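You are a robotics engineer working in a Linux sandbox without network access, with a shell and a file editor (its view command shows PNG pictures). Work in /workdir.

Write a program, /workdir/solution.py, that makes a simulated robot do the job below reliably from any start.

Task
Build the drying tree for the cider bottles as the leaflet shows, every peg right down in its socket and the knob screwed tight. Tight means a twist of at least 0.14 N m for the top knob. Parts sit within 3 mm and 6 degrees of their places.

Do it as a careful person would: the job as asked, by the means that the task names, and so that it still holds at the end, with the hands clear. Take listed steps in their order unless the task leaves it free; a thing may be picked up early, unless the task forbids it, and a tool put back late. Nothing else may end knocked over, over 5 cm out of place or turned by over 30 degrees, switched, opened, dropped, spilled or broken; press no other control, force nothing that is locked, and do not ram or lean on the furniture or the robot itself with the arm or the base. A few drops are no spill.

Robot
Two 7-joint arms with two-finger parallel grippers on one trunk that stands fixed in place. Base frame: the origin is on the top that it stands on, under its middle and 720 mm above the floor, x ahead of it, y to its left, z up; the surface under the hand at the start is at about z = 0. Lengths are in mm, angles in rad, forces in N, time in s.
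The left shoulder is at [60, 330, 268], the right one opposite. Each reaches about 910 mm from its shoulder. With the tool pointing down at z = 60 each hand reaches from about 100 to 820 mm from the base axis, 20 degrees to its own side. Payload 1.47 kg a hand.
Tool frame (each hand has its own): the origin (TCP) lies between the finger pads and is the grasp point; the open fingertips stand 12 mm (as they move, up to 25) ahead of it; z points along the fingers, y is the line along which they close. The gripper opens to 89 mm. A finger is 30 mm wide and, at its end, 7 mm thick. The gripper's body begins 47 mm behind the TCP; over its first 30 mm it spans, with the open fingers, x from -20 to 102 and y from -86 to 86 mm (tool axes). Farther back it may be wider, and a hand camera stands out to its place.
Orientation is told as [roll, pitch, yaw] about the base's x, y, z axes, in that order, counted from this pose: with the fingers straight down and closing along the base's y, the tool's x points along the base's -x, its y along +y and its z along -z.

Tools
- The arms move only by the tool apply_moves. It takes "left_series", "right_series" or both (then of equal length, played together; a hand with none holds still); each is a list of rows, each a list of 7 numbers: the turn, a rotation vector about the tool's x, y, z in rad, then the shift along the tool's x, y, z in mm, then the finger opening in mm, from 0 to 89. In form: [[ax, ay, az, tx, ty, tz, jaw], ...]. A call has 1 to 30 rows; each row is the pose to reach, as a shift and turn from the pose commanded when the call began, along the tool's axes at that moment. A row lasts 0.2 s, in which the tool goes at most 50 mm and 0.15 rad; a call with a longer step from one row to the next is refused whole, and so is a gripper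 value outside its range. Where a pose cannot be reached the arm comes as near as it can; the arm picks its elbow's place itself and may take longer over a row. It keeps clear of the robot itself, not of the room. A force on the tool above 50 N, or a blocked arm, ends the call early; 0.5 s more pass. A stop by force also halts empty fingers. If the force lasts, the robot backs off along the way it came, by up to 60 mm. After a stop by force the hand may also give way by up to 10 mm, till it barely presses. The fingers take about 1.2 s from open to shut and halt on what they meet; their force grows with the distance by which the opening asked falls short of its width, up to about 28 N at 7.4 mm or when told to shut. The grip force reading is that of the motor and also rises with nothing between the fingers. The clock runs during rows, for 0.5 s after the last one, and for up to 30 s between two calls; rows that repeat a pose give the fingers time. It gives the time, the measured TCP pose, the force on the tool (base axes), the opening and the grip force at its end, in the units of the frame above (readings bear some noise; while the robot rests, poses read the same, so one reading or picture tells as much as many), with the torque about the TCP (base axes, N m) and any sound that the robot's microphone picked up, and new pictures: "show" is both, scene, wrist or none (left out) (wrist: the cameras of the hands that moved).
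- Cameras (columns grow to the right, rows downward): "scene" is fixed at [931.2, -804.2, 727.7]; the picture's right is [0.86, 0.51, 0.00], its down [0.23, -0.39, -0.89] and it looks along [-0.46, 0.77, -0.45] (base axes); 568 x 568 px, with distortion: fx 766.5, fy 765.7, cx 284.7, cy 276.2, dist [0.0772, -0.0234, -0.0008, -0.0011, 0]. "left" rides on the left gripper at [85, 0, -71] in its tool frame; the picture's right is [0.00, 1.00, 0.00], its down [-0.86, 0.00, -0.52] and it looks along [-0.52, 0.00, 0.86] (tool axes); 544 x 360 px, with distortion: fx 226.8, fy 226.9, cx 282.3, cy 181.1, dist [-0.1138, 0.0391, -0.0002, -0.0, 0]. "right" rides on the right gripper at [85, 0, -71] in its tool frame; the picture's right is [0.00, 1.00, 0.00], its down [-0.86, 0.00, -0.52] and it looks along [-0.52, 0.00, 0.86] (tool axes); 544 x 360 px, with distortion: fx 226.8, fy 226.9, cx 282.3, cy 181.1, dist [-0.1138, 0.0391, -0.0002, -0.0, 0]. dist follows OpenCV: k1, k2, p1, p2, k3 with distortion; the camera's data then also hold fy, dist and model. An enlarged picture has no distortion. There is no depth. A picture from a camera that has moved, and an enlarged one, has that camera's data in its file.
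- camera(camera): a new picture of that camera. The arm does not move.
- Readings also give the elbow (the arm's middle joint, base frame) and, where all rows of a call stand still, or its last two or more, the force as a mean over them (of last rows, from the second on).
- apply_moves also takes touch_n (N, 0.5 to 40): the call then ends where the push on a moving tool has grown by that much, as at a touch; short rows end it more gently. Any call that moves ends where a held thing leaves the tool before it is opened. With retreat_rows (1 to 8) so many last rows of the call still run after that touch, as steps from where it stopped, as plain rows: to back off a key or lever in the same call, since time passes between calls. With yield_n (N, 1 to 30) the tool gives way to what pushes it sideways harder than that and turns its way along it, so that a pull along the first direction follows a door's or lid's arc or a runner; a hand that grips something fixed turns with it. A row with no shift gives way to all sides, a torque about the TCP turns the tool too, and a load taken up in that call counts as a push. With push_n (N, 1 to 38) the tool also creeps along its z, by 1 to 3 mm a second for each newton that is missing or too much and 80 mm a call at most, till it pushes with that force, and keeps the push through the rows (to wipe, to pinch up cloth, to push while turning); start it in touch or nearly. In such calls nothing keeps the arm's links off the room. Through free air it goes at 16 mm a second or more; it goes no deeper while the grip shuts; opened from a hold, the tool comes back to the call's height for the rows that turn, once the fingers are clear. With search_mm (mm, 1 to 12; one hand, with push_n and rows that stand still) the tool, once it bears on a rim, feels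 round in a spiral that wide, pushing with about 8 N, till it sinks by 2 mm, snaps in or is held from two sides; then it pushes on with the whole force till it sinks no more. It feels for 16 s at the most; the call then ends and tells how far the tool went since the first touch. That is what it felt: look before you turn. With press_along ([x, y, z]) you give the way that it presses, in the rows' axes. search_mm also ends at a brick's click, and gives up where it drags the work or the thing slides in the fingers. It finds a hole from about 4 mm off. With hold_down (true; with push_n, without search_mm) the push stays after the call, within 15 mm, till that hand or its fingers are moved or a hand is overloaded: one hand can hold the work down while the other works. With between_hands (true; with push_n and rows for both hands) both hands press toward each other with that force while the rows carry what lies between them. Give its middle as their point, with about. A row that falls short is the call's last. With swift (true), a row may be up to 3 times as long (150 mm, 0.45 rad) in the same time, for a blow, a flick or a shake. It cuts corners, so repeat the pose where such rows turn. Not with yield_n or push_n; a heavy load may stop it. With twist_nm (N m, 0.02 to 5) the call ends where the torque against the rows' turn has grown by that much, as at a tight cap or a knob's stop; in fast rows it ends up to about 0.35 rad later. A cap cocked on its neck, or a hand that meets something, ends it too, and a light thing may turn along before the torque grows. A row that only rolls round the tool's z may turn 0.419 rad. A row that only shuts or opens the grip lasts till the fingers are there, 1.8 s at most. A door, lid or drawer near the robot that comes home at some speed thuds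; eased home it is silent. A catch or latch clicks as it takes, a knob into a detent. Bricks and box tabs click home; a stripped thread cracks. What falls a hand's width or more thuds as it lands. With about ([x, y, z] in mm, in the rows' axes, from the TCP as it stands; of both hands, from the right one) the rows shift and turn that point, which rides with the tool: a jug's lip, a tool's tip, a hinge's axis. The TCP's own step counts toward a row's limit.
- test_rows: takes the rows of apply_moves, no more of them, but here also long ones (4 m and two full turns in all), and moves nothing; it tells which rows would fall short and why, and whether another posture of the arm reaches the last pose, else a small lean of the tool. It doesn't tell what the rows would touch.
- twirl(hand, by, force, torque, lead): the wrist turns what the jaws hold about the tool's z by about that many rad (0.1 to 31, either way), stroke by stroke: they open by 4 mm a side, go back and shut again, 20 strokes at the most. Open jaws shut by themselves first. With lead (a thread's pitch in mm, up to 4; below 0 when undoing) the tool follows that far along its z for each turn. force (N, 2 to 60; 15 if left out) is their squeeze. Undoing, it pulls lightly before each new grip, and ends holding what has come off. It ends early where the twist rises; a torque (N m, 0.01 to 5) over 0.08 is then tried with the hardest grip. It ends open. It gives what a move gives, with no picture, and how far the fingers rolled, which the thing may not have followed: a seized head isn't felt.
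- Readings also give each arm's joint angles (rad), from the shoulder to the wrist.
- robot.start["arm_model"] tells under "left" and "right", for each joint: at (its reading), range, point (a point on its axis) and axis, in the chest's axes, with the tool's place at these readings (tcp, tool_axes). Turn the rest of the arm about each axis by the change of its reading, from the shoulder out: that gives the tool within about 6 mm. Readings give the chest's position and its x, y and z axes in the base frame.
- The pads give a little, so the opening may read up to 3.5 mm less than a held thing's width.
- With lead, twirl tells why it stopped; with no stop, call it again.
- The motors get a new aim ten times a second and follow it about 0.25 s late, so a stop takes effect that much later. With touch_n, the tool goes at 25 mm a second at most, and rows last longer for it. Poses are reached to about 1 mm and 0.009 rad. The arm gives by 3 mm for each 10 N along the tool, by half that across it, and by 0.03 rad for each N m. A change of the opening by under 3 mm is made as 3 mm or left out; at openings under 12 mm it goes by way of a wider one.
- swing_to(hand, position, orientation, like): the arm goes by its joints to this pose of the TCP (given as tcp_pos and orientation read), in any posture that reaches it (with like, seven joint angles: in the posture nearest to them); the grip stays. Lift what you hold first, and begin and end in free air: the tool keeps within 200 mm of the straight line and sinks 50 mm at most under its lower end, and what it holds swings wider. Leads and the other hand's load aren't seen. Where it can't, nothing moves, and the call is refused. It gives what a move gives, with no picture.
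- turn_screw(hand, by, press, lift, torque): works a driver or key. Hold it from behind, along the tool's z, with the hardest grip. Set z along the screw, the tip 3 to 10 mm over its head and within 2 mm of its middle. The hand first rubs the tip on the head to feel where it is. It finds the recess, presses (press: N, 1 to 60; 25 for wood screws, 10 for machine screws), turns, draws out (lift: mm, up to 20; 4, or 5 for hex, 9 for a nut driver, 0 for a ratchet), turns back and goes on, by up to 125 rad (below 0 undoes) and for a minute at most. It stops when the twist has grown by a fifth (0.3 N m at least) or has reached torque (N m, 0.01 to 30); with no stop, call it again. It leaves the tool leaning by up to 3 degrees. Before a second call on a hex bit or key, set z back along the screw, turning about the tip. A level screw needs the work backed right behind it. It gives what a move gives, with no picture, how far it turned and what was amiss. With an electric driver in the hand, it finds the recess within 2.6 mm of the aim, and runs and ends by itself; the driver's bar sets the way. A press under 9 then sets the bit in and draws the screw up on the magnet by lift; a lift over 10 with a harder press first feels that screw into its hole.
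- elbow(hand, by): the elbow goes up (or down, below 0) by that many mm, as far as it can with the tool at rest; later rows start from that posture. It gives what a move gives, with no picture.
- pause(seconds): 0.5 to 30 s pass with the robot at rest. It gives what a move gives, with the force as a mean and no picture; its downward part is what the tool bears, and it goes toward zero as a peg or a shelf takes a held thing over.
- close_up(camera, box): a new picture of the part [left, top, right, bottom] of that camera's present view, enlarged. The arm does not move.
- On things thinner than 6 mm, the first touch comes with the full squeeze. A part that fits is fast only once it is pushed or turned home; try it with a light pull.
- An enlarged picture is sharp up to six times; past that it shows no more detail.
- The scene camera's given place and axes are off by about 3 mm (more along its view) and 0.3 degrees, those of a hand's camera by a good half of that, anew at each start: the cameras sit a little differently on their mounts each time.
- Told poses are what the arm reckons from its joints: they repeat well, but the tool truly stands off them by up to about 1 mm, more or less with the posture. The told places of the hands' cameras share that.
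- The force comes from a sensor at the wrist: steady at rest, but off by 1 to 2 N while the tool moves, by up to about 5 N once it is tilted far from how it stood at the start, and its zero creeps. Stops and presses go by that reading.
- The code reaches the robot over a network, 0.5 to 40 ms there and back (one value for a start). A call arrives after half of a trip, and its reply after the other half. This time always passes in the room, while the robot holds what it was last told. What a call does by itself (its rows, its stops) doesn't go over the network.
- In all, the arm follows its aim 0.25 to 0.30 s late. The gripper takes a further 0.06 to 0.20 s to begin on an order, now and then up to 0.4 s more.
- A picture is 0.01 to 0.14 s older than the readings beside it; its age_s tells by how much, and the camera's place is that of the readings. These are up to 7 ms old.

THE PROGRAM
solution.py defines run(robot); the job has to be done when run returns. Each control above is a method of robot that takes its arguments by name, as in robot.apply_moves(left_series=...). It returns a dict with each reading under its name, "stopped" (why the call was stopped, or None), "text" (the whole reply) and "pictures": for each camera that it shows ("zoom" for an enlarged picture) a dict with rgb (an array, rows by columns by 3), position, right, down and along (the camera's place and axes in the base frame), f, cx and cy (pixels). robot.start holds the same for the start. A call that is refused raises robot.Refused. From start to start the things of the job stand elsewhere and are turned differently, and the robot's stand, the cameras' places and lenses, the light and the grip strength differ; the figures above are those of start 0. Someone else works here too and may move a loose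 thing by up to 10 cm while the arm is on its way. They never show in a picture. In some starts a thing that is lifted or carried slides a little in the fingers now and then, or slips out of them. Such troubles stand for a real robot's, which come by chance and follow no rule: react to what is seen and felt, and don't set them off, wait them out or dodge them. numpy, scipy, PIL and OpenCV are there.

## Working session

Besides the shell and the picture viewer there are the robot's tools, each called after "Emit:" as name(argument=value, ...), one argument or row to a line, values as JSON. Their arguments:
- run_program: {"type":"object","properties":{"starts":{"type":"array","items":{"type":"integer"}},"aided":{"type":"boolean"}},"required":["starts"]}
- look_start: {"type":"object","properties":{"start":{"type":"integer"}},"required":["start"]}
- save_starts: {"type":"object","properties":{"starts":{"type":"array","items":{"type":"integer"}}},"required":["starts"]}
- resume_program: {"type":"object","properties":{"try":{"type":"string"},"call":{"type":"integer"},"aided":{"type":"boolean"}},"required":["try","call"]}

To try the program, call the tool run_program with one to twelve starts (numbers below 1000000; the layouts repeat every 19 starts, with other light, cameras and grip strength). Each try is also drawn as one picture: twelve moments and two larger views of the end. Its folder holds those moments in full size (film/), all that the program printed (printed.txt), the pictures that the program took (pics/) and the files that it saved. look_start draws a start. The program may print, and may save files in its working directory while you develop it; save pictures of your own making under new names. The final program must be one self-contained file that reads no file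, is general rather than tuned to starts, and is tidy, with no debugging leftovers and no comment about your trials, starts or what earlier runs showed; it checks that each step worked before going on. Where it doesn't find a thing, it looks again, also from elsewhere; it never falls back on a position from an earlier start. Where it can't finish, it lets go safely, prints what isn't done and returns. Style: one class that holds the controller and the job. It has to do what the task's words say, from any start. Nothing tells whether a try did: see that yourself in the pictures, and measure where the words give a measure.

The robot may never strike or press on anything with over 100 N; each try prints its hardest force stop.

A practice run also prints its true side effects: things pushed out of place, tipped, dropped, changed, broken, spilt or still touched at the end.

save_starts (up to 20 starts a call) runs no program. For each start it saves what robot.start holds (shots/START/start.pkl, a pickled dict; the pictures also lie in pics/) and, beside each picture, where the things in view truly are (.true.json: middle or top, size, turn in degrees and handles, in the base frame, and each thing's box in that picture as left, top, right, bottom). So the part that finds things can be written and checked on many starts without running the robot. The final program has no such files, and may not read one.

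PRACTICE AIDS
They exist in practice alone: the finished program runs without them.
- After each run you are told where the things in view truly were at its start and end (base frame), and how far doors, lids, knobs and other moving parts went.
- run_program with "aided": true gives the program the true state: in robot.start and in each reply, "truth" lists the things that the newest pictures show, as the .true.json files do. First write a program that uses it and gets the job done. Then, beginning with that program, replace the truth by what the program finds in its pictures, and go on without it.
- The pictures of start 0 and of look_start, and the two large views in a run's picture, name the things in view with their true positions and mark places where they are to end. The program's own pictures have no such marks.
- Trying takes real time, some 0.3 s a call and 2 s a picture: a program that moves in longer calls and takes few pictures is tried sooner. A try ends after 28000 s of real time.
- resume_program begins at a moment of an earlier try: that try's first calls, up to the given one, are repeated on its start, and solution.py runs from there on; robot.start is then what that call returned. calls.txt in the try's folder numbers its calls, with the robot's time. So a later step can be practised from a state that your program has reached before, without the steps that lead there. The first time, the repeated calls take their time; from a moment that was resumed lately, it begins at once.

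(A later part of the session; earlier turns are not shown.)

```bash
cd /workdir && cat src/d_move.py
```

```text
    # ------------------------------------------------------------------ moving

    def call(self, control, **arguments):
        reply = getattr(self.robot, control)(**arguments)
        self.state.update(reply)
        return reply

    def pose(self, hand):
        axes = Rotation.from_euler("xyz", self.state[hand + "_orientation"]).as_matrix() @ DOWN
        return frame(self.state[hand + "_tcp_pos"], axes)

    def joints(self, hand):
        return np.array(self.state[hand + "_joint angles"])

    def line(self, hand, goal, pace=30.0, settle=1, **options):
        """Goes straight to the goal at pace mm a row. Returns why it stopped early, or None."""
        step = inverse(self.pose(hand)) @ goal
        shift, spin = step[:3, 3], Rotation.from_matrix(step[:3, :3]).as_rotvec()
        count = int(np.clip(np.ceil(max(np.linalg.norm(shift) / pace, np.linalg.norm(spin) / 0.12)), 1, 30 - settle))
        shares = [*np.arange(1, count + 1) / count] + [1.0] * settle
        rows = [[*(share * spin).tolist(), *(share * shift).tolist(), float(self.jaw[hand])] for share in shares]
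        stopped = self.call("apply_moves", **{hand + "_series": rows}, **options)["stopped"]
        self.check_load(hand)
        return stopped

    def move(self, hand, goal, **options):
        """A straight move that has to get there. An arm that had given under a load takes a second go."""
        stopped = self.line(hand, goal, **options)
        if not stopped and distance(self.pose(hand), goal) > 2.5:
            stopped = self.line(hand, goal, **options)
        if stopped or distance(self.pose(hand), goal) > 8:
            raise RuntimeError(f"the {hand} hand did not get through ({stopped or 'out of reach'})")

    def set_jaw(self, hand, opening):
        """Opens or shuts the fingers and returns their opening."""
        self.jaw[hand] = opening
        self.call("apply_moves", **{hand + "_series": [[0.0] * 6 + [float(opening)]] * 2})
        return self.state[hand + "_grip_width"]

    def route(self, hand, goal):
        """Postures to pass on a short, low way to the goal posture with room all along it, or None."""
        start, limits = self.joints(hand), self.arms[hand]["limits"]
        ends = self.clearance(hand, np.array([start, goal]))
        shares = np.linspace(0, 1, 13)[:, None]

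        def flaws(routes):
            legs = routes[:, :-1, None] * (1 - shares) + routes[:, 1:, None] * shares
            ways = legs.reshape(len(routes), -1, 7)
            room = self.clearance(hand, ways.reshape(-1, 7)).reshape(ways.shape[:2])
            gone = np.cumsum(np.linalg.norm(np.diff(ways, axis=1, prepend=ways[:, :1]), axis=2), 1)
            wanted = np.minimum(35, np.minimum(ends[0] - 4 + 25 * gone, ends[1] - 4 + 25 * (gone[:, -1:] - gone)))
            return np.maximum(0, wanted - room).max(1) + 0.5 * gone[:, -1], (wanted - room).max(1)

        def raised(joints, heights):
            tools = np.array([shifted(self.tool_at(hand, joints)[0], up * Z) for up in heights])
            return [joints, *self.solve(hand, tools, np.tile(joints, (len(tools), 1)), 8)[0]]

        vias = product(raised(start, (40, 80, 120, 160, 200, 250)), raised(goal, (50, 120)))
        routes, best_cost = np.array([[start, *pair, goal] for pair in vias]), np.inf
        for _ in range(10):
            cost, lack = flaws(routes)
            if cost.min() < best_cost:
                best, best_cost, best_lack = routes[cost.argmin()], cost.min(), lack[cost.argmin()]
            if best_lack <= 0:
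                break
            routes = np.repeat(best[None], 24, 0)
            spread = self.dice.uniform(0.1, 1, (24, 1, 1)) * (0.4, 0.4, 0.2, 0.4, 0.3, 0.4, 0.5)
            routes[:, 1:3] += spread * (self.dice.normal(size=(24, 1, 7)) + 0.6 * self.dice.normal(size=(24, 2, 7)))
            routes[:, 1:3] = np.clip(routes[:, 1:3], limits[:, 0] + 0.15, limits[:, 1] - 0.15)
        return [via for via in best[1:3] if (via != start).any() and (via != goal).any()] if best_lack < 12 else None

    def swing(self, hand, goal, joints, splits=3):
        """Goes by the joints to a posture; a way that the robot finds too curved is taken in halves."""
        angles = Rotation.from_matrix(goal[:3, :3] @ DOWN).as_euler("xyz")
        try:
            stopped = self.call("swing_to", hand=hand, position=goal[:3, 3].tolist(), orientation=angles.tolist(),
                                like=joints.tolist())["stopped"]
        except self.robot.Refused as refusal:
            if not splits:
                raise RuntimeError(f"the {hand} arm can't swing there ({refusal})") from refusal
            half = (self.joints(hand) + joints) / 2
            self.swing(hand, self.tool_at(hand, half)[0], half, splits - 1)
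            self.swing(hand, goal, joints, splits - 1)
        else:
            self.check_load(hand)
            if stopped:
                raise RuntimeError(f"the {hand} arm was stopped ({stopped})")

    def travel(self, hand, courses, joints, cost):
        """Takes the hand through free air to the start of the cheapest course it finds a way to."""
        cost = cost + 0.1 * np.linalg.norm(joints[:, 0] - self.joints(hand), axis=1)
        for i in np.argsort(cost)[:4]:
            route = self.route(hand, joints[i, 0]) if cost[i] < NO_WAY else None
            if route is not None:
                for via in route:
                    self.swing(hand, self.tool_at(hand, via)[0], via)
                self.swing(hand, courses[i][0], joints[i, 0])
                return i
        raise RuntimeError(f"the {hand} arm finds no free way")

    def make_way(self, hand, others):
        """Parks an arm high on its own side, with its shoulder turned clear of the other arm's balls."""
        arm, swivels = self.arms[hand], np.array([0, -1, 1, -2, 2, 2.6, -2.6])
        bearing = -arm["side"] * np.pi / 4
        at = arm["point"][0] * (1, 1, 0) + turn(Z * bearing) @ (340, 0, 420)
        courses = np.tile(frame(at, turn(Z * (bearing + np.pi)) @ DOWN), (len(swivels), 1, 1, 1))
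        joints = np.tile([0, -0.3, 0, 1.9, 0, 1.6, 0], (len(swivels), 1))
        joints[:, 0], joints[:, 2] = arm["side"] * bearing + swivels, -swivels
        joints, reached = self.solve(hand, courses[:, 0], joints)
        centre, radius = self.hull(hand, np.vstack([joints, self.joints(hand)]))
        room = np.minimum((gap_to_capsules(centre, others) - radius)[:, (arm["link"] == 0).sum():].min(1), 55)
        if self.at_work == hand or room[-1] < room.max() - 5:
            cost = 2 * abs(swivels) - room[:-1] + 2 * NO_WAY * (~reached | (self.clearance(hand, joints) < 20))
            self.travel(hand, courses, joints[:, None], cost)

    def approach(self, hand, courses, working=None, extra=0.0):
        """Takes the hand to the start of the best of the courses and returns which that is."""
        joints, cost = self.postures(hand, courses, working, alone=True)
        if cost.min() < NO_WAY:
            self.way_out = None
            self.make_way(HANDS[hand == "left"], self.balls(hand, joints[(cost + extra).argmin()]))
            self.at_work = hand
            joints, cost = self.postures(hand, courses, working)
        chosen = self.travel(hand, courses, joints, cost + extra)
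        self.way_out = courses[chosen][0]
        return chosen
```

```bash
cd /workdir && cat src/e_see.py
```

```text
    # ------------------------------------------------------------------ seeing

    def view(self, camera, picture):
        axes = Rotation.from_matrix([picture["right"], picture["down"], picture["along"]]).as_matrix().T
        view = dict(camera=camera, f=np.array([picture["f"], picture.get("fy", picture["f"])]),
                    c=np.array([picture["cx"], picture["cy"]]), dist=picture.get("dist", (0, 0)),
                    image=cv2.GaussianBlur(picture["rgb"].astype(np.float32) / 255, (0, 0), 0.7))
        return seen_from(view, frame(picture["position"], axes) @ self.mount[camera])

    def wide(self, camera, name=None):
        view = self.view(camera, self.call("camera", camera=camera)["pictures"][camera])
        return dict(self.screened(view, name), table=table_colour(view))

    def zoom(self, hand, names, margin=15.0, form=None):
        """An enlarged picture of the parts, with a margin round them."""
        lens, tool = self.lens[hand]
        points = np.vstack([place(self.where(name), (form or shape_of(name))["edges"][:, 0]) for name in names])
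        points = (points[:, None] + margin * np.vstack([np.eye(3), -np.eye(3)])).reshape(-1, 3)
        size = np.array(lens["image"].shape[1::-1])
        pixels = np.clip(project(lens, place(tool @ inverse(self.pose(hand)), points)), 0, size)
        half = np.maximum(np.ptp(pixels, axis=0) / 2, size / 10)
        middle = np.clip((pixels.min(0) + pixels.max(0)) / 2, half, size - half)
        corners = np.clip([middle - half, middle + half], 0, size).astype(int)
        return self.view(hand, self.call("close_up", camera=hand, box=corners.ravel().tolist())["pictures"]["zoom"])

    def screened(self, view, name):
        """The view with the solids that may hide a part in it: the other parts, the fingers and the other arm."""
        solids = self.capsules("solids", [name])
        for hand in HANDS:
            if hand != view["camera"]:
                solids += [(p - 0.8 * r * Z, p + 0.8 * r * Z, r) for p, _, r in self.balls(hand)]
                continue
            half = self.state[hand + "_grip_width"] / 2
            tip = 25 - 13 * (half / 44.5) ** 2
            solids += placed(self.pose(hand), [rod for side in (-1, 1) for rod in (
                *(((x, side * (half + 5), tip - 40), (x, side * (half + 5), tip + 1), 6.5) for x in (-10, 0, 10)),
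                *(((x, side * (half + 12), tip - 60), (x, side * (half + 10), tip - 6), 7) for x in (-9, 9)),
                ((0, side * (half + 22), tip - 32), (0, side * 45, -65), 19))])
        return dict(view, screens=solids)

    def standing(self, name):
        """A part's pose, set upright at the height of what it stands on."""
        pose = self.where(name)
        height = {"dish": HUB_TOP, "red": HUB_TOP + TIER_H, "green": HUB_TOP + 2 * TIER_H}.get(self.parts[name][0], 0)
        return upright((*pose[:2, 3], height), yaw_of(pose))

    def measure(self, view, name, span=14.0, form=None):
        """Looks for a standing part within span of where it is thought to be and notes its pose."""
        form, pose, view = form or shape_of(name), self.standing(name), self.screened(view, name)
        step = max(1.5, span / 8)
        steps = np.arange(-span, span + 0.1, step)
        play = form["period"] / 2 if form["period"] <= SIXTH else span / 90
        found = best_pose(view, form, turned_copies(form, pose, step, play), step, lattice(steps, steps, (0,)).reshape(-1, 3))
        sway = 0.003 if self.parts[name][0] == "table" else 0.008
        found, share = fit([view], form, found, found, (5, 5, 2, sway, sway, 0.1), step)
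        if share < 0.5:
            return False
        self.note(name, rolled(found, wrap(yaw_of(found) - yaw_of(pose), form["period"] or np.pi)
                               + yaw_of(pose) - yaw_of(found)))
        if self.parts[name][0] == "table":
            self.ground[name] = found
        return True

    def measure_lean(self, view, peg):
        """Notes how a peg leans in its rack."""
        pose = self.where(self.parts[peg][0]) @ frame(RACK_HOLES[PEGS.index(peg) % 6])
        found = fit_peg(self.screened(view, peg), pose)
        self.note(peg, pose if found is None else found)

    def measure_load(self, view, hand):
        """Notes how the held part sits in the fingers: it may have slid down or turned between the pads."""
        name, = self.on(hand)
        form, pose, view = shape_of(name), self.where(name), self.screened(view, name)
        anchor = self.pose(hand) @ frame(axes=turn(-Y * grip_tilt(inverse(self.parts[name][1]))))
        slides = -np.arange(0, 38, 2)[:, None] * pose[:3, 2]
        slid = best_pose(view, form, turned_copies(form, pose, 2.0, form["period"] / 2), 2.0, slides)
        pose, share = fit([view], form, pose, anchor, (0.5, 0.5, 2, 0.004, 0.008, 0.02), 1.5)
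        slid, its_share = fit([view], form, slid, anchor, (0.5, 0.5, 2, 0.004, 0.008, 0.1), 1.5)
        if its_share > share + (0.1 if name in PEGS else 0.03):  # a peg's outline changes little as it slides
            self.note(name, slid)
        elif share > 0.45:
            self.note(name, pose)

    def sits(self, hand, peg):
        """Looks whether a peg is in its socket."""
        view = self.zoom(hand, [peg, self.parts[peg][0]], 8)
        self.measure(view, self.parts[peg][0], 4.5)
        return fit_peg(self.screened(view, peg), self.where(peg)) is not None

    def spot(self, hand):
        """Looks for the missing parts in all that a hand's camera sees."""
        view = self.wide(hand)
        for name in list(self.missing):
            if any(self.confirm(hand, name, pose) for pose in self.candidates(view, name)):
                self.missing.remove(name)

    def candidates(self, view, name):
        """The best places at which a view suggests a missing part is, leaving out the robot and the other racks."""
        taken = [self.where(other) for other in self.on("table")
                 if other not in self.missing and (kind_of(other) == kind_of(name) or not self.upset)]
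        robot = [solid for solid in view["screens"] if solid[0][2] > 150] + MAST
        return [pose for pose in likely_places(view, kind_of(name))
                if all(distance(pose, other) > 60 for other in taken)
                and (name not in self.ground or distance(pose, self.where(name)) < 500)
                and not hidden(place(pose, [Z * 25]), view["eye"], robot)[0]][:3]

    def confirm(self, hand, name, pose):
        """Takes a closer look for a missing part at about this pose. Says whether it is there."""
        last = self.where(name)
        turned = wrap(yaw_of(pose) - yaw_of(last), np.pi) if kind_of(name) == "rack" else 0.0
        self.note(name, upright(pose[:3, 3], yaw_of(last) + turned))
        found = self.circle(name) if self.upset and name in FALLEN else self.measure(
            self.zoom(hand, [name], 25), name, 24)
        if not found:
            self.note(name, last)
        return found

    def circle(self, name):
        """Looks from all sides for a part that may lie anyhow about where it is noted. Says whether it is there."""
        near, middle = self.where(name)[:3, 3], SHAPES[name]["body"].mean(0)
        if any(other == name and np.linalg.norm(near - point) < 80 for other, point in self.circled):
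            return False
        self.circled.append((name, near))
        hand, wides, views = None, [], []
        try:
            while len(wides) < 3:
                hand = self.hover(near, LOOKOUT, hand, wides)
                self.set_jaw(hand, 89)
                wides.append(self.wide(hand, name))
            near = densest_point(wides, name, near)
            if near is None:
                return False
            self.note(name, frame(near - middle))
            while len(views) < 3:
                self.hover(near, LOOKOUT, hand, views)
                views.append(dict(self.screened(self.zoom(hand, [name], 40), name), table=wides[0]["table"]))
        except RuntimeError:
            return False
        pose, share = fit_fallen(views, name, near, self.dice)
        if share < 0.57:
            return False
        self.note(name, pose)
        self.fallen.discard(name)
        base, seat = SEATS[name]
        if name != "knob" and distance(pose, self.where(base) @ seat) < 4:
            self.note(name, pose, base)
        elif not (tilt_of(pose) < 0.2 and pose[2, 3] < 4 and self.measure(views[-1], name, 8)):
            self.fallen.add(name)
            self.ground["fallen " + name] = pose @ frame(middle)
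        return True

    def hover(self, point, height, hand=None, views=()):
        """Brings a hand's camera over a point, or to its side where that is out of reach or has given a view.

        Returns which hand that is.
        """
        hand = hand or ("left" if point[1] > 0 else "right")
        offsets = [(back, side, roll) for back, side in VANTAGES for roll in ROLLS]
        courses = [[frame((*point[:2], height), turn(Z * roll) @ DOWN) @ frame((back, side, 0))]
                   for back, side, roll in offsets]
        lens, tool = self.lens[hand]
        eyes = np.array([place(pose @ inverse(tool), lens["eye"]) for pose, in courses])
        repeats = sum(np.maximum(0, 220 - np.linalg.norm(eyes - view["eye"], axis=1)) for view in views)
        aside = np.array([np.hypot(back + 50, side) for back, side, _ in offsets])
        self.approach(hand, courses, extra=aside / 60 + repeats / 15)
        return hand

    def find(self, hands=HANDS):
        """Looks for the missing parts: where they fell, from where the hands are, by the scene camera and all over."""
        self.circled = []
        for name in self.fallen.intersection(self.missing):
            if self.confirm(hands[0], name, self.where(name)):
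                self.missing.remove(name)
        for hand in hands:
            if self.missing:
                self.spot(hand)
        if not self.missing:
            return
        scene = self.wide("scene")
        hints = [self.where(name) for name in self.missing if name in self.ground]
        hints += [pose for name in self.missing for pose in self.candidates(scene, name)[:1]]
        for point in [hint[:3, 3] for hint in hints] + SURVEY:
            try:
                self.spot(self.hover(point, LOOKOUT))
            except RuntimeError:
                continue
            if not self.missing:
                return
        self.upset = True
        raise RuntimeError("not found: " + ", ".join(self.missing))

    def sight(self, hand, name):
        """Measures a part, or the rack that it stands in, from where the hand is. Says whether it was there."""
        holder = self.parts[name][0]
        if kind_of(holder) != "rack":
            return self.measure(self.zoom(hand, [name]), name)
        view = self.zoom(hand, [name, holder], 8)
        if not self.measure(view, holder):
            return False
        self.measure_lean(view, name)
        return True

    def inspect(self, hand, name):
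        """Measures a part from above, searching for it if it has been moved."""
        for _ in range(3):
            lowest = self.lowest(name)
            if lowest in self.missing:
                self.find([hand])
            height = max([place(self.where(other), Z * 130)[2] for other in self.parts if self.lowest(other) == lowest])
            self.hover(self.where(name)[:3, 3], height + (150 if self.on(hand) else 100), hand)
            if self.sight(hand, name) and (name != "dish" or self.read_hub(hand)):
                return
            self.missing.append(lowest)
        raise RuntimeError(f"can't make out the {name}")

    def read_hub(self, hand):
        """Measures how the dish's spigot is turned."""
        dish = self.where("dish")
        if not self.measure(self.zoom(hand, ["dish"], 8, SHAPES["hub"]), "dish", 4.5, SHAPES["hub"]):
            return False
        self.note("dish", rolled(dish, yaw_of(self.where("dish")) - yaw_of(dish)))
        return True

    def calibrate(self, hand):
        """Finds the error of a hand camera's told pose from views of the dish at several heights and rolls."""
        stops = ((240, 0), (240, 2.1), (135, 3.2), (135, 1.6), (135, 0))
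        courses = [[frame(self.where("dish")[:3, 3] + up * Z, turn(Z * (roll + by)) @ DOWN) for up, by in stops]
                   for roll in ROLLS]
        views = []
        for pose in courses[self.approach(hand, courses)]:
            self.move(hand, pose)
            view = self.zoom(hand, ["dish"], 8)
            if not self.measure(view, "dish"):
                self.lose("dish")
            views.append(self.screened(view, "dish"))
        mount, share = fit_mount(views, SHAPES["dish"], self.standing("dish"))
        if share < 0.5:
            raise RuntimeError(f"the {hand} camera's views of the dish disagree")
        self.mount[hand] = self.mount[hand] @ mount
```

```bash
cd /workdir && cat src/f_job.py src/z_run.py
```

```text
    # ------------------------------------------------------------------ handling parts

    def lose(self, name):
        self.missing.append(self.lowest(name))
        raise RuntimeError(f"the {name} is not where it was")

    def check_load(self, hand):
        """Feels whether the fingers still have what they hold."""
        for name in self.on(hand):
            width, force = self.state[hand + "_grip_width"], self.state[hand + "_grasp_force"]
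            if abs(width - GRIPS[kind_of(name)][1]) > 4 or force < 8:
                self.note(name, upright(self.where(name)[:3, 3] * (1, 1, 0), 0.0), "table")
                self.way_out = shifted(self.pose(hand) if self.way_out is None else self.way_out, 70 * Z)
                self.upset = True
                if name in FALLEN:
                    self.missing.append(name)
                    self.fallen.add(name)
                raise RuntimeError(f"the {name} slipped out of the {hand} hand")

    def holding(self, names):
        """The hand that holds one of these parts, and which; or None twice."""
        return next(((self.parts[name][0], name) for name in names if self.parts[name][0] in HANDS), (None, None))

    def pick_courses(self, name, pose, tilt):
        return [[ahead(pose, up) @ grip_on(name, tilt, roll) for up in (85, 0, 140)] for roll in ROLLS]

    def put_courses(self, name, seats, grip):
        rolls = (0, STROKE / 2, STROKE, STROKE / 2) if name == "knob" else (0,)
        return [[poised(name, seat) @ grip, *(rolled(seat @ grip, roll) for roll in rolls),
                 ahead(seat @ grip, -85)] for seat in seats]

    def efforts(self, hand, name, poses, putting):
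        """For each pose and tilt: the cost of taking the part from there, or of putting it there."""
        courses = [course for pose in poses for tilt in TILTS for course in (
            self.put_courses(name, [rolled(pose, roll) for roll in ROLLS], grip_on(name, tilt)) if putting
            else self.pick_courses(name, pose, tilt))]
        jaw, self.jaw[hand] = self.jaw[hand], GRIPS[kind_of(name)][2]
        cost = self.postures(hand, courses, name, alone=True)[1]
        self.jaw[hand] = jaw
        return cost.reshape(len(poses), len(TILTS), -1).min(2) + 5 * np.abs(TILTS)

    def choose(self, name, seat, hands=HANDS, most_tilt=1.0):
        """The hand and the tilt that suit both where a part is and where it goes."""
        cost = np.array([self.efforts(hand, name, [self.where(name)], False)[0]
                         + self.efforts(hand, name, [seat], True)[0] for hand in hands])
        cost += NO_WAY * (np.abs(TILTS) > most_tilt)
        if cost.min() >= NO_WAY:
            raise RuntimeError(f"the {name} or its place is out of reach")
        hand, tilt = np.unravel_index(cost.argmin(), cost.shape)
        return hands[hand], TILTS[tilt]

    def better_hand(self, name, courses, jaw, extra=0.0):
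        """The hand that suits the courses better. Its fingers are opened so wide."""
        jaws, self.jaw = self.jaw, dict.fromkeys(HANDS, jaw)
        cost = {hand: (self.postures(hand, courses, name, alone=True)[1] + extra).min() for hand in HANDS}
        hand, self.jaw = min(HANDS, key=lambda hand: cost[hand] - (hand == self.at_work)), jaws
        self.set_jaw(hand, jaw)
        return hand

    def reach_for(self, hand, name, courses):
        """Brings the open fingers round a part. It is measured on the way down, in case it has been moved."""
        self.set_jaw(hand, GRIPS[kind_of(name)][2])
        grip = inverse(self.where(name)) @ courses[self.approach(hand, courses, name)][1]
        for up in (85, 45):
            self.move(hand, ahead(self.where(name), up) @ grip)
            if not self.sight(hand, name):
                self.lose(name)
        self.move(hand, ahead(self.where(name), 40) @ grip, settle=0)
        self.move(hand, self.where(name) @ grip, pace=5, touch_n=6)

    def grasp(self, hand, name, height):
        """Shuts the fingers on a part at this height on it."""
        if abs(self.set_jaw(hand, 0) - GRIPS[kind_of(name)][1]) > 3:
            self.lose(name)
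        held = inverse(self.pose(hand)) @ self.where(name)
        self.parts[name] = hand, shifted(held, -Y * place(held, Z * height))

    def fetch(self, name, hand, tilt):
        """Picks a standing part up, no higher than it needs to come free."""
        self.reach_for(hand, name, self.pick_courses(name, self.where(name), tilt))
        self.grasp(hand, name, GRIPS[kind_of(name)][0])
        self.move(hand, shifted(self.pose(hand), 35 * self.where(name)[:3, 2]), pace=10, settle=0)
        if name in PEGS:
            self.move(hand, shifted(self.pose(hand), 105 * Z))

    def pick_up(self, name):
        """Picks a fallen part up, leaning the hand toward the part's top as far as there is room."""
        pose, form = self.where(name), SHAPES[name]
        heights, tools = zip(*fallen_grips(name, pose))
        courses, balls = [[ahead(tool, -85), tool] for tool in tools], np.array(HAND_BALLS)
        tilts = np.array([tilt_of(inverse(pose) @ tool) for tool in tools])
        room = gap_to_capsules(np.array([place(tool, balls[:, :3]) for tool in tools]), placed(pose, form["hull"]))
        extra = 30 * (np.pi - tilts) + NO_WAY * (room < balls[:, 3] - 3).any(1)
        hand = self.better_hand(name, courses, GRIPS[name][1] + 22, extra)
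        chosen = self.approach(hand, courses, name, extra)
        self.move(hand, ahead(tools[chosen], -45), settle=0)
        if self.line(hand, tools[chosen], pace=5, touch_n=5):
            self.lose(name)
        self.grasp(hand, name, heights[chosen])
        lifted = shifted(self.pose(hand), 25 * Z)
        self.move(hand, lifted, pace=10)
        ways = [[shifted(lifted, way * mm) for mm in (35, 70, 110)] for way in (Z, -lifted[:3, 2])]
        self.move(hand, min(ways, key=lambda way: self.postures(hand, [[stop] for stop in way])[1].sum())[-1])

    def take(self, name, seat):
        """Gets a tier or the knob into a hand, held as its seat needs. Returns that hand."""
        most_tilt = 1.0
        for _ in range(12):
            hand = self.holding([name])[0]
            if not hand and name in self.fallen:
                self.pick_up(name)
            elif not hand:
                self.fetch(name, *self.choose(name, seat, HANDS, most_tilt))
            elif name in self.fallen or name == "knob" and abs(grip_tilt(inverse(self.parts[name][1]))) > 0.1:
                self.set_down(hand, name)
                most_tilt = 0.0 if name == "knob" else 1.0
                if name in self.fallen:
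                    self.missing.append(name)
                    self.find([hand])
            else:
                return hand
        raise RuntimeError(f"can't get a good hold of the {name}")

    def carry(self, hand, name, pose):
        self.move(hand, pose @ inverse(self.parts[name][1]))

    def bring(self, hand, name, base, seats):
        """Lines the held part up just over one of the seats on the base, and returns that seat."""
        entry = ENTRY[kind_of(name)]
        for _ in range(3):
            last = self.where(base)
            courses = self.put_courses(name, [last @ seat for seat in seats], inverse(self.parts[name][1]))
            seat = seats[self.approach(hand, courses, name)]
            for _ in range(3):
                self.carry(hand, name, poised(name, self.where(base) @ seat))
                view = self.zoom(hand, [name, base], 10)
                self.measure_load(view, hand)
                if not self.measure(view, base) or distance(last, self.where(base)) > 12:
                    break
                if distance(self.where(name), poised(name, self.where(base) @ seat)) < 3:
                    self.carry(hand, name, ahead(self.where(base) @ seat, entry + 8))
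                    return self.where(base) @ seat
            self.inspect(hand, base)
        raise RuntimeError(f"can't line up the {name} with the {base}")

    def push_down(self, hand, seat, grip, push):
        """Goes down a seat's axis till the hand pushes so hard. Returns how far short of the seat that is."""
        self.line(hand, ahead(seat, -3 - ARM_GIVE * push) @ grip, pace=2, touch_n=push)
        return (inverse(seat @ grip) @ self.pose(hand))[2, 3] / grip[2, 2]

    def lower(self, hand, name, seat, push):
        return self.push_down(hand, seat, inverse(self.parts[name][1]), push)

    def insert(self, hand, name, seat, push):
        """Lowers the held part, feeling round for the way in if it lands on the rim. Returns how short it stays."""
        rim, short = ENTRY[kind_of(name)] - 5, self.lower(hand, name, seat, push)
        if short > rim:
            self.line(hand, self.pose(hand), push_n=10, search_mm=4, press_along=(-self.parts[name][1][:3, 2]).tolist())
            short = (inverse(seat) @ self.where(name))[2, 3]
        return short

    def release(self, hand, name, holder, pose):
        """Lets go of a part that sits at this pose and draws the hand back."""
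        self.note(name, pose, holder)
        self.set_jaw(hand, GRIPS[kind_of(name)][2])
        self.move(hand, ahead(self.pose(hand), -85))

    def free_seats(self, name, rest):
        """Poses on known clear ground, away from the other parts, for a part that is tilted as in rest."""
        dish, others, seats = self.where("dish")[:3, 3] * (1, 1, 0), self.capsules("hull", [name]), []
        for pose, share, roll in product(self.ground.values(), (0.6, 0.8, 1.0), ROLLS):
            spot = dish + share * (pose[:3, 3] * (1, 1, 0) - dish)
            points = place(upright((0, 0, 0), roll) @ rest, shape_of(name)["body"])
            at = spot - (*points.mean(0)[:2], points[:, 2].min())
            if np.linalg.norm(spot - dish) > 140 and gap_to_capsules(points + at, others).min() > 18:
                seats.append(upright(at, roll) @ rest)
        return seats

    def set_down(self, hand, name):
        """Stands the held part where it can be taken well, or lays it there if it is held too badly for that."""
        grip, rests = inverse(self.parts[name][1]), [np.eye(4)]
        if name in self.fallen:
            rests += sorted((frame(axes=turn(Y * lean) @ DOWN @ grip[:3, :3].T) for lean in LEANS),
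                            key=lambda rest: abs(tilt_of(rest) - FALLEN[name][1]))
        for rest in rests:
            seats = self.free_seats(name, rest)
            courses = [[shifted(seat, 85 * Z) @ grip, seat @ grip, ahead(seat @ grip, -85)] for seat in seats]
            if seats and self.postures(hand, courses, name, alone=True)[1].min() < NO_WAY:
                break
        else:
            raise RuntimeError(f"there is no room to set the {name} down")
        regrips = [[ahead(wanted_grip(name, seat), -back) for back in (110, 0)] for seat in seats]
        effort = np.minimum(self.postures(hand, regrips, name, alone=True)[1], 100)
        seat = seats[self.approach(hand, courses, name, effort)]
        self.carry(hand, name, shifted(seat, 35 * Z))
        self.line(hand, shifted(seat, -8 * Z) @ grip, pace=2, touch_n=4)
        self.release(hand, name, "table", seat)

    def check_down(self, hand, name):
        """Looks whether a tier or the knob is right down on its base."""
        if not self.measure(self.zoom(hand, [name]), name, 6):
            self.inspect(hand, name)
        if abs(self.where(name)[2, 3] - self.standing(name)[2, 3]) > 2.5:
            raise RuntimeError(f"the {name} is not right down")

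    # ------------------------------------------------------------------ the job

    def get_ready(self):
        for hand in HANDS:
            self.calibrate(hand)
        self.inspect("right", "dish")

    def put_tier(self, name):
        """Sets a tier on its spigot."""
        base, seat = SEATS[name]
        if self.parts[name][0] != base:
            hand = self.take(name, self.where(base) @ seat)
            seat = self.bring(hand, name, base, [rolled(seat, k * SIXTH) for k in range(6)])
            if self.insert(hand, name, seat, 10) > 4:
                self.fallen.add(name)
                raise RuntimeError(f"the {name} tier does not go on its spigot")
            self.release(hand, name, base, seat)
        self.check_down(self.at_work, name)

    def put_pegs(self, tier):
        while self.proud or self.free_sockets(tier):
            if self.proud:
                self.press_home(self.proud, tier)
            else:
                self.put_peg(tier)

    def free_sockets(self, tier):
        taken = [self.parts[peg][1] for peg in self.on(tier) if peg in PEGS]
        return [k for k in range(6) if all(distance(socket_seat(k), peg) > 10 for peg in taken)]

    def next_peg(self, tier):
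        """Shares the loose pegs out to the free sockets. Returns the hardest job on this tier: peg, socket, hand."""
        pegs = self.on("rack 0") + self.on("rack 1")
        sockets = [(name, k) for name in ("red", "green") for k in self.free_sockets(name)]
        if len(pegs) < len(sockets):
            raise RuntimeError("a peg has been dropped")
        taking = np.array([[self.efforts(hand, peg, [self.where(peg)], False)[0] for peg in pegs] for hand in HANDS])
        parts, putting = dict(self.parts), []
        for name, k in sockets:
            if name != tier:
                self.parts.update(green=SEATS["green"], knob=SEATS["knob"])
            putting.append([self.efforts(hand, pegs[0], [self.where(name) @ socket_seat(k)], True)[0] for hand in HANDS])
        self.parts = parts
        cost = (taking[:, :, None] + np.swapaxes(putting, 0, 1)[:, None]).min(3)
        cost[HANDS.index(self.at_work)] -= 0.5
        pairs = [(i, j) for i, j in zip(*linear_sum_assignment(cost.min(0))) if sockets[j][0] == tier]
        i, j = max(pairs, key=lambda pair: cost[(slice(None), *pair)].min())
        return pegs[i], sockets[j][1], HANDS[cost[:, i, j].argmin()]

    def put_peg(self, tier):
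        """Pushes a peg into a socket as hard as the fingers can without its sliding in them."""
        hand, peg = self.holding(PEGS)
        sockets = self.free_sockets(tier)
        if not hand:
            peg, k, hand = self.next_peg(tier)
            self.fetch(peg, *self.choose(peg, self.where(tier) @ socket_seat(k), [hand]))
            sockets = [k]
        seat = self.bring(hand, peg, tier, [rolled(socket_seat(k), roll) for k in sockets for roll in ROLLS])
        short = self.insert(hand, peg, seat, 16)
        if short > SOCKET_DEPTH - 5:
            raise RuntimeError(f"the {peg} does not go into its socket")
        self.proud = peg
        self.release(hand, peg, tier, seat)
        if -2.5 < short < 1.0 and self.sits(hand, peg):
            self.proud = None

    def press_home(self, peg, tier):
        """Presses on a peg's top with the palm, and feels how far it still stands out."""
        palms = [palm_on_peg(tilt, roll) for tilt in TILTS for roll in ROLLS]
        seat, extra = self.where(peg), 5 * np.abs(np.repeat(TILTS, len(ROLLS)))
        courses = [[ahead(ahead(seat, 25) @ palm, -70), ahead(seat, 25) @ palm, seat @ palm] for palm in palms]
        hand = self.better_hand(peg, courses, GRIPS["peg"][2], extra)
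        palm = palms[self.approach(hand, courses, peg, extra)]
        if not self.sight(hand, tier):
            self.lose(tier)
        seat = self.where(peg)
        for push in (28, 38):
            self.move(hand, ahead(seat, 25) @ palm)
            short = self.push_down(hand, seat, palm, push)
            self.move(hand, shifted(self.pose(hand), 30 * seat[:3, 2]))
            if short < 1.5:
                break
        self.move(hand, self.way_out)
        if not -6 < short < 2.5:
            raise RuntimeError(f"the {peg} is not right down in its socket")
        self.proud = None

    def put_knob(self):
        """Screws the knob onto the green tier's stud."""
        seat = SEATS["knob"][1]
        if self.parts["knob"][0] == "green":
            hand = self.at_work
            self.reach_for(hand, "knob", self.put_courses(
                "knob", [rolled(self.where("knob"), roll) for roll in ROLLS], grip_on("knob", 0.0)))
        else:
            hand = self.take("knob", self.where("green") @ seat)
            self.lower(hand, "knob", self.bring(hand, "knob", "green", [rolled(seat, roll) for roll in ROLLS]), 4)
            self.note("knob", self.where("knob"), "green")
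        self.tighten(hand)
        self.release(hand, "knob", "green", self.where("green") @ seat)
        self.check_down(hand, "knob")

    def tighten(self, hand):
        """Turns the knob stroke by stroke, following it down its thread, till it takes the full twist."""
        start, left = self.pose(hand), self.parts["knob"][1][2, 3] - TIER_H
        for strokes in range(1, 25):
            reply = self.call("twirl", hand=hand, by=STROKE, force=20, torque=KNOB_TORQUE, lead=THREAD_PITCH)
            self.jaw[hand] = reply[hand + "_grip_width"]
            if "torque asked" in reply["text"]:
                return
            self.move(hand, ahead(start, min(strokes * STROKE / (2 * np.pi) * THREAD_PITCH, left)))
        raise RuntimeError("the knob does not get tight")

    def twist_of(self, tier):
        """How far a tier is turned from its place in the tree."""
        return wrap(yaw_of(self.where(tier)) - yaw_of(self.where("dish")) - SIXTH / 2 * (tier == "red"), SIXTH)

    def centre_tiers(self):
        """Turns the tiers to the middle of their play. The green one takes the red one along."""
        for _ in range(3):
            courses = [[ahead(rolled(self.where("green"), roll), TIER_H + up) @ frame(axes=DOWN) for up in (85, 1)]
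                       for roll in ROLLS]
            hand = self.better_hand("green", courses, GRIPS["green"][2])
            self.approach(hand, courses, "green")
            if not (self.sight(hand, "red") and self.sight(hand, "green")):
                self.lose("green")
            red = self.twist_of("red")
            if max(abs(red), abs(self.twist_of("green"))) < 0.035:
                return
            self.reach_for(hand, "green", courses)
            self.set_jaw(hand, 0)
            middle = rolled(self.pose(hand), self.twist_of("green"))
            if abs(red) > 0.02:
                self.line(hand, rolled(middle, np.sign(red) * SPIGOT_PLAY))
            self.line(hand, middle)
            self.release(hand, "green", "red", rolled(self.where("green"), -self.twist_of("green")))

    def back_out(self):
        """Takes the hand at work back to where it went in."""
        hand = self.at_work
        if self.way_out is not None:
            self.shunned.append(self.way_out)
            if not self.on(hand) and not self.jaw[hand]:
                self.set_jaw(hand, min(89.0, self.state[hand + "_grip_width"] + 24))
            self.line(hand, self.way_out, pace=15)

    def attempt(self, step, *arguments):
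        """Does a step, trying afresh after a setback. Says whether it is done."""
        for tried in range(8):
            try:
                if tried:
                    self.back_out()
                self.find([self.at_work] if self.at_work else HANDS)
                step(*arguments)
                return True
            except (RuntimeError, self.robot.Refused) as setback:
                print("Setback:", setback)
        return False

    def clear_hands(self):
        """Sets down what may still be held and parks the hand at work."""
        for hand in HANDS:
            for name in self.on(hand):
                self.set_down(hand, name)
        if self.at_work:
            self.make_way(self.at_work, [])

    def give_up(self):
        for step in (self.back_out, self.clear_hands):
            try:
                step()
            except (RuntimeError, self.robot.Refused) as setback:
                print("Setback:", setback)

    def build(self):
        steps = [("finding the parts", self.get_ready), ("the red tier", self.put_tier, "red"),
                 ("the red tier's pegs", self.put_pegs, "red"), ("the green tier", self.put_tier, "green"),
                 ("the knob", self.put_knob), ("the green tier's pegs", self.put_pegs, "green"),
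                 ("centring the tiers", self.centre_tiers), ("parking the hands", self.clear_hands)]
        for i, (_, *step) in enumerate(steps):
            if not self.attempt(*step):
                self.give_up()
                print("Not done:", ", ".join(step[0] for step in steps[i:]))
                return
        print("The tree is built.")


def run(robot):
    BottleTree(robot).build()
```

```bash
cd /workdir && cat dev/dbg.py && cat dev/lib.py && cat dev/t_cal.py && cat dev/t_load3.py && ls runs | tail -15 && ls runs/030_start145 runs/030_start145/pics | head -120
```

```text
import pickle, time, os
LOG = open('log.txt', 'w')
np.set_printoptions(suppress=True, precision=2, linewidth=220)
def log(*a): print(*a, file=LOG, flush=True)
TRUE = {'dish': 'drip dish', 'red': 'red tier', 'green': 'green tier', 'knob': 'top knob', 'peg': 'bottle peg'}
KEYS = ('jaw', 'mount', 'missing', 'parts', 'ground', 'at_work', 'proud', 'way_out', 'shunned', 'upset', 'fallen', 'circled')
class Halt(Exception): pass
class D(BottleTree):
    n = 0; views = 0; keep = True; halt_on_slip = False
    def __init__(s, robot, state=None):
        if 'left' not in robot.start['pictures'] or 'right' not in robot.start['pictures']:
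            robot.start['pictures'] = {h: robot.camera(camera=h)['pictures'][h] for h in HANDS}
        BottleTree.__init__(s, robot)
        if state: s.__dict__.update(pickle.load(open('/workdir/runs/' + state, 'rb')))
    def dump(s): pickle.dump({k: getattr(s, k) for k in KEYS if hasattr(s, k)}, open(f'state{s.n:03d}.pkl', 'wb'))
    def call(s, control, **a):
        s.n += 1
        try: r = BottleTree.call(s, control, **a)
        except s.robot.Refused as e: log(s.n, 'REFUSED', control, str(e)[:300]); s.n -= 0; raise
        h = a.get('hand') or ('left' if 'left_series' in a else 'right')
        if control not in ('camera', 'close_up'):
            extra = [l.replace('the force on the tool changed by as much as was asked', 'TOUCH').split('; the commanded pose')[0] for l in r['text'].split('\n') if l and not l.startswith(('left', 'right', 'chest', 't:'))]
            log(f'  {s.n}', r['t'], control[:5], h[0], {k: v for k, v in a.items() if 'series' not in k and k not in ('hand', 'like', 'orientation', 'position', 'press_along', 'lead', 'force', 'torque')} or '',
                r[h + '_tcp_pos'], r[h + '_orientation'], 'F', r[h + '_contact_force'], 'w', r[h + '_grip_width'], r[h + '_grasp_force'], str(extra)[:400] if extra else '',
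                *((s.joints(h), r['stopped']) if control == 'twirl' else ()))
        return r
    def truth(s): return [(t['name'], t['centre'], t['yaw'], t['tilt']) for t in s.state.get('truth') or []]
    def err(s, name):
        k = kind_of(name); T = [t for t in s.state.get('truth') or [] if t['name'] == TRUE.get(k)]
        if not T: return ''
        mid = {'dish': 35, 'red': 67.5, 'green': 62.5, 'knob': 18, 'peg': 60}[k]; p = s.where(name); c = place(p, Z * mid)
        t = min(T, key=lambda t: np.linalg.norm(c - t['centre']))
        y = '' if k == 'peg' else '%.1f' % np.degrees(wrap(yaw_of(p) - np.radians(t['yaw'] + 30 * (k == 'dish')), SIXTH / (1 + (k == 'knob'))))
        return f"err {c - t['centre']} yaw {y} tilt {np.degrees(tilt_of(p)):.1f}/{t['tilt']}"
    def save(s, view, name, form=None):
        if not s.keep: return
        s.views += 1
        im = (view['image'] * 255).astype(np.uint8); im = cv2.resize(im, None, fx=2, fy=2, interpolation=cv2.INTER_CUBIC)
        pts = outline(s.screened(view, name), form or shape_of(name), s.where(name))[0]
        for u in project(view, pts): cv2.circle(im, tuple(int(x) for x in np.round((u + .5) * 2 - .5)), 1, (255, 255, 0), -1)
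        cv2.imwrite(f'v{s.n:03d}_{name.replace(" ", "")}.jpg', im[..., ::-1], [cv2.IMWRITE_JPEG_QUALITY, 80])
    def case(s, view, name, kind):
        v = dict(view, image=cv2.imencode('.png', np.round(view['image'] * 255).astype(np.uint8))[1])
        pickle.dump(dict(view=v, name=name, state={k: x for k, x in s.state.items() if k not in ('pictures', 'text', 'arm_model')}, **{k: getattr(s, k) for k in KEYS if hasattr(s, k)}, arms=s.arms), open(f'case{s.n:03d}_{kind}.pkl', 'wb'))
    def measure(s, view, name, span=14.0, form=None):
        old = s.where(name); ok = BottleTree.measure(s, view, name, span, form); p = s.where(name)
        if not ok: s.case(view, name, 'miss')
        log(f'  {s.n} measure', name, ok, 'share %.2f' % SHARES[-1], p[:3, 3], 'yaw %.1f' % np.degrees(yaw_of(p)), 'moved', p[:3, 3] - old[:3, 3], s.err(name)); s.save(view, name, form); return ok
    def measure_lean(s, view, peg):
        r = BottleTree.measure_lean(s, view, peg); log(f'  {s.n} lean', peg, 'share %.2f' % SHARES[-1], s.err(peg)); s.save(view, peg); return r
    def measure_load(s, view, hand):
        name = s.on(hand)[0]; s.case(view, name, 'load'); old = s.parts[name][1]; BottleTree.measure_load(s, view, hand); ok = ''; d = s.parts[name][1] @ inverse(old)
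        log(f'  {s.n} load', name, ok, 'shares', np.array(SHARES[-2:]), 'slid', d[:3, 3], np.degrees(Rotation.from_matrix(d[:3, :3]).as_rotvec()), s.err(name)); s.save(view, name); return ok
    def sits(s, hand, peg):
        r = BottleTree.sits(s, hand, peg); log(f'  {s.n} sits', r, 'share %.2f' % SHARES[-1], s.err(peg))
        if not r: s.case(s.last_zoom, peg, 'out')
        return r
    def zoom(s, *a, **k): s.last_zoom = BottleTree.zoom(s, *a, **k); return s.last_zoom
    def travel(s, hand, courses, joints, cost):
        i = BottleTree.travel(s, hand, courses, joints, cost); log('  travel', hand, 'cost %.1f' % cost[i], 'posture off', abs(s.joints(hand) - joints[i, 0]).max().round(2)); return i
    def check_load(s, hand):
        held = s.on(hand); parts = dict(s.parts)
        try: BottleTree.check_load(s, hand)
        except RuntimeError as e:
            log(s.n, 'SLIP', e, s.state['text'][-300:]); after, s.parts = s.parts, parts; s.dump(); s.parts = after
            if s.halt_on_slip:
                s.call('pause', seconds=2)
                for c in ('scene', *HANDS): s.call('camera', camera=c); log('  truth', c, s.truth())
                raise Halt(f'{e} at call {s.n - 4}')
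            raise
SHARES = []
_fit = fit
def fit(*a):
    r = _fit(*a); SHARES.append(r[1]); return r
_dp = densest_point
def densest_point(views, kind, near):
    p = _dp(views, kind, near); log('  densest', kind, near, p); return p
_ff = fit_fallen; NF = [0]
def fit_fallen(views, kind, near, dice):
    p, share = _ff(views, kind, near, dice); NF[0] += 1; log('  fit_fallen', NF[0], kind, near, 'share %.2f' % share, p[:3, 3], 'tilt %.0f' % np.degrees(tilt_of(p))); ims = []
    for v in views:
        im = (v['image'] * 255).astype(np.uint8)
        for u in project(v, outline(v, SHAPES[kind], p)[0]): cv2.circle(im, tuple(int(x) for x in np.round(u)), 1, (255, 255, 0), -1)
        ims.append(cv2.resize(im, (544, 360)))
    cv2.imwrite(f'fall{NF[0]:02d}_{kind}.jpg', np.hstack(ims)[..., ::-1])
    pickle.dump(dict(views=[dict(v, image=cv2.imencode('.png', np.round(v['image'] * 255).astype(np.uint8))[1]) for v in views], kind=kind, near=near, pose=p, share=share), open(f'fall{NF[0]:02d}_{kind}.pkl', 'wb'))
    return p, share
def _wrap(name):
    f = getattr(BottleTree, name)
    def g(s, *a, **k):
        if name == 'find' and not s.missing: return
        log(f'{s.n} t={s.state["t"]} {name}', *[x for x in a if not isinstance(x, np.ndarray) and not isinstance(x, list)])
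        if name in ('put_tier', 'put_peg', 'put_knob', 'centre_tiers', 'press_home', 'pick_up', 'find', 'set_down'): s.dump()
        try: r = f(s, *a, **k)
        except RuntimeError as e: log(f'{s.n} FAIL in {name}:', e); raise
        if name == 'calibrate': log('mount', s.mount[a[0]][:3, 3], 1e3 * Rotation.from_matrix(s.mount[a[0]][:3, :3]).as_rotvec())
        if name == 'circle': log('  circle', r, s.where(a[0])[:3, 3], s.err(a[0]), s.fallen)
        if name == 'push_down': log('  short %.1f' % r)
        if name == 'centre_tiers': log('  twists', np.degrees([s.twist_of('red'), s.twist_of('green')]), s.truth()[:3])
        return r
    setattr(D, name, g)
for _n in 'circle pick_up take find calibrate inspect put_tier put_peg put_knob fetch bring push_down release set_down press_home tighten centre_tiers back_out'.split(): _wrap(_n)
import pickle,json,time,sys,glob,os
ORDER='a_head b_shapes c_class c_kin d_move e_see f_job'.split()
exec(compile(''.join(open(f'/workdir/src/{n}.py').read() for n in ORDER),'lib_src','exec'))
sys.path.insert(0,'/workdir/dev'); from mont import mont
np.set_printoptions(suppress=True,precision=2,linewidth=200)
class Rb:
    class Refused(Exception): pass
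def truth_of(i):
    T={}
    for cam in('scene','left','right'):
        for t in json.load(open(f'/workdir/shots/{i}/pics/000_{cam}.true.json'))['things']: T[t['name'],tuple(t['centre'])]=t
    return list(T.values())
def true_poses(T):
    out={}
    for n,m in(('dish','drip dish'),('red','red tier'),('green','green tier'),('knob','top knob')):
        for t in T:
            if t['name']==m: out[n]=upright((*t['centre'][:2],t['foot_top_z'][0]),np.radians(t['yaw']+(30 if n=='dish' else 0)))
    pegs=[t for t in T if t['name']=='bottle peg']
    if len(pegs)==12:
        pegs.sort(key=lambda t:t['centre'][0]+2*t['centre'][1])
        for k in(0,1):
            g=pegs[6*k:6*k+6]; out[f'rack {k}']=upright(np.mean([t['centre'] for t in g],0)*(1,1,0),np.radians(g[0]['yaw']))
    return out
def mk(i,cls=None):
    r=Rb(); r.start=pickle.load(open(f'/workdir/shots/{i}/start.pkl','rb')); return (cls or BottleTree)(r)
def draw(view,pts,s=2,col=(255,255,0),im=None):
    if im is None: im=cv2.resize((view['image']*255).astype(np.uint8),None,fx=s,fy=s,interpolation=cv2.INTER_CUBIC)
    for u in project(view,pts): cv2.circle(im,tuple(int(x) for x in np.round((u+.5)*s-.5)),1,col,-1)
    return im
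exec(open('/workdir/dev/lib.py').read())
R={}
def variants(k):
    e=SHAPES[k]['edges']; yield 'two',SHAPES[k]
    if k in('red','green'):
        yield 'one',dict(SHAPES[k],edges=np.vstack([ring(20.15,115.6,36),e[40:]]))
        yield 'none',dict(SHAPES[k],edges=e[40:])
        yield 'two+',dict(SHAPES[k],edges=np.vstack([ring(20,115.4,20),ring(21,114.4,20),e[40:]]))
for f in sorted(glob.glob('runs/010_*/data.pkl')):
    data=pickle.load(open(f,'rb'))
    for d in data: v=d['view']; d['view']=seen_from(v,frame(v['eye'],v['axes'].T))
    V=lambda d,m=np.eye(4):seen_from(dict(d['view'],image=d['view']['image'].astype(np.float32)/65535),d['view']['pose']@m)
    for h in HANDS:
        D=[d for d in data if d['hand']==h and d['kind']=='dish'][:5]
        m,share=fit_mount([(V(d),d['screens']) for d in D],SHAPES['dish'],upright((*D[-1]['pose'][:2,3],0),0))
        for n in sorted({d['name'] for d in data if d['hand']==h}):
            for vn,form in variants(kind_of(n)):
                P=[];S=[]
                for d in data:
                    if d['hand']==h and d['name']==n and d['kind']!='hub':
                        v=V(d,m); T=v['pose']@inverse(d['view']['pose'])@d['pose']; T=upright(T[:3,3],yaw_of(T))
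                        T2,sh=fit(v,form,T,T,(5,5,10,.003,.003,.1),d['screens'],2.); P.append(T2[:3,3]); S.append(sh)
                P=np.array(P); R.setdefault((kind_of(n),vn),[]).append([P[:,2].mean(),*P.std(0),min(S)])
for k,r in R.items(): r=np.array(r); print(k,'z',r[:,0],'mean',r.mean(0))
exec(open('/workdir/dev/lib.py').read())
def load(f):
    c=pickle.load(open(f,'rb')); j=BottleTree.__new__(BottleTree); j.__dict__.update({k:v for k,v in c.items() if k in('jaw','mount','missing','parts','ground','at_work','state','arms')})
    v=c['view']; v=dict(v,image=cv2.imdecode(v['image'],-1).astype(np.float32)/255)
    if 'pose' not in v: v['pose']=frame(v['eye'],v['axes'])
    return j,v,c['name']
SH=[]; _fit=fit
def fit(*a):
    r=_fit(*a); SH.append(r[1]); return r
rows={}
for f in sorted(glob.glob('runs/02[2789]_*/case*_load.pkl')+glob.glob('runs/03*/case*_load.pkl')):
    j,v,n=load(f); h=v['camera']; P0=j.where(n); j.measure_load(v,h); P1=j.where(n); k=kind_of(n); d=inverse(P0)@P1; s0=SH[-2:]
    if k!='peg': print(f[5:-9],n,np.array(s0),d[:3,3],'%.1f'%np.degrees(yaw_of(d)),end=' | ')
    for s,y in ((6,0),(24,0),(3,0.1),(12,-0.3)):
        j.note(n,rolled(ahead(P1,s),y)); j.measure_load(v,h); e=inverse(P1)@j.where(n)
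        rows.setdefault((k,s,y),[]).append([*e[:3,3],np.degrees(wrap(yaw_of(e),shape_of(n)['period'] or 1e-6))])
        if k!='peg': print('%.1f/%.1f'%(np.linalg.norm(e[:3,3]),rows[k,s,y][-1][3]),end=' ')
    if k!='peg': print()
    else: rows.setdefault(('peg0',),[]).append([*d[:3,3],s0[1]-s0[0]])
for k,r in rows.items():
    if 'peg' in k[0]: print(k,len(r),np.percentile(abs(np.array(r)),90,axis=0),abs(np.array(r)).max(0))
029_start123
029_start124
029_start128
029_start129
030_start133
030_start134
030_start135
030_start136
030_start137
030_start144
030_start145
030_start146
030_start149
030_start150
030_start151
runs/030_start145:
calls.txt
case006_miss.pkl
case007_miss.pkl
case009_miss.pkl
film
film.png
log.txt
pics
printed.txt
solution.py
state000.pkl
v002_dish.jpg
v003_green.jpg
v004_knob.jpg
v005_rack0.jpg
v006_rack1.jpg
v007_rack1.jpg
v009_rack1.jpg
v013_red.jpg
v016_rack1.jpg
v020_dish.jpg
v022_dish.jpg
v024_dish.jpg
v026_dish.jpg
v028_dish.jpg
v032_dish.jpg
v034_dish.jpg
v036_dish.jpg
v038_dish.jpg
v040_dish.jpg
v044_dish.jpg
v046_dish.jpg
v048_dish.jpg
v050_dish.jpg
v052_dish.jpg
v056_dish.jpg
v058_dish.jpg
v060_dish.jpg
v062_dish.jpg
v064_dish.jpg
v068_dish.jpg
v070_dish.jpg
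v072_dish.jpg
v074_dish.jpg
v076_dish.jpg
v080_dish.jpg
v082_dish.jpg
v084_dish.jpg
v086_dish.jpg
v088_dish.jpg
v092_dish.jpg
v094_dish.jpg
v096_dish.jpg
v098_dish.jpg
v100_dish.jpg
v104_dish.jpg
v106_dish.jpg
v108_dish.jpg
v110_dish.jpg
v112_dish.jpg

runs/030_start145/pics:
000_left.json
000_left.png
000_right.json
000_right.png
000_scene.json
000_scene.png
001_left.json
001_left.png
002_zoom.json
002_zoom.png
003_zoom.json
003_zoom.png
004_zoom.json
004_zoom.png
005_zoom.json
005_zoom.png
006_zoom.json
006_zoom.png
007_zoom.json
007_zoom.png
008_right.json
008_right.png
009_zoom.json
009_zoom.png
010_scene.json
010_scene.png
012_right.json
012_right.png
013_zoom.json
013_zoom.png
015_right.json
015_right.png
016_zoom.json
016_zoom.png
021_zoom.json
021_zoom.png
024_zoom.json
024_zoom.png
026_zoom.json
026_zoom.png
029_zoom.json
029_zoom.png
031_zoom.json
031_zoom.png
036_zoom.json
036_zoom.png
039_zoom.json
039_zoom.png
041_zoom.json
041_zoom.png
044_zoom.json
044_zoom.png
046_zoom.json
046_zoom.png
051_zoom.json
051_zoom.png
054_zoom.json
```

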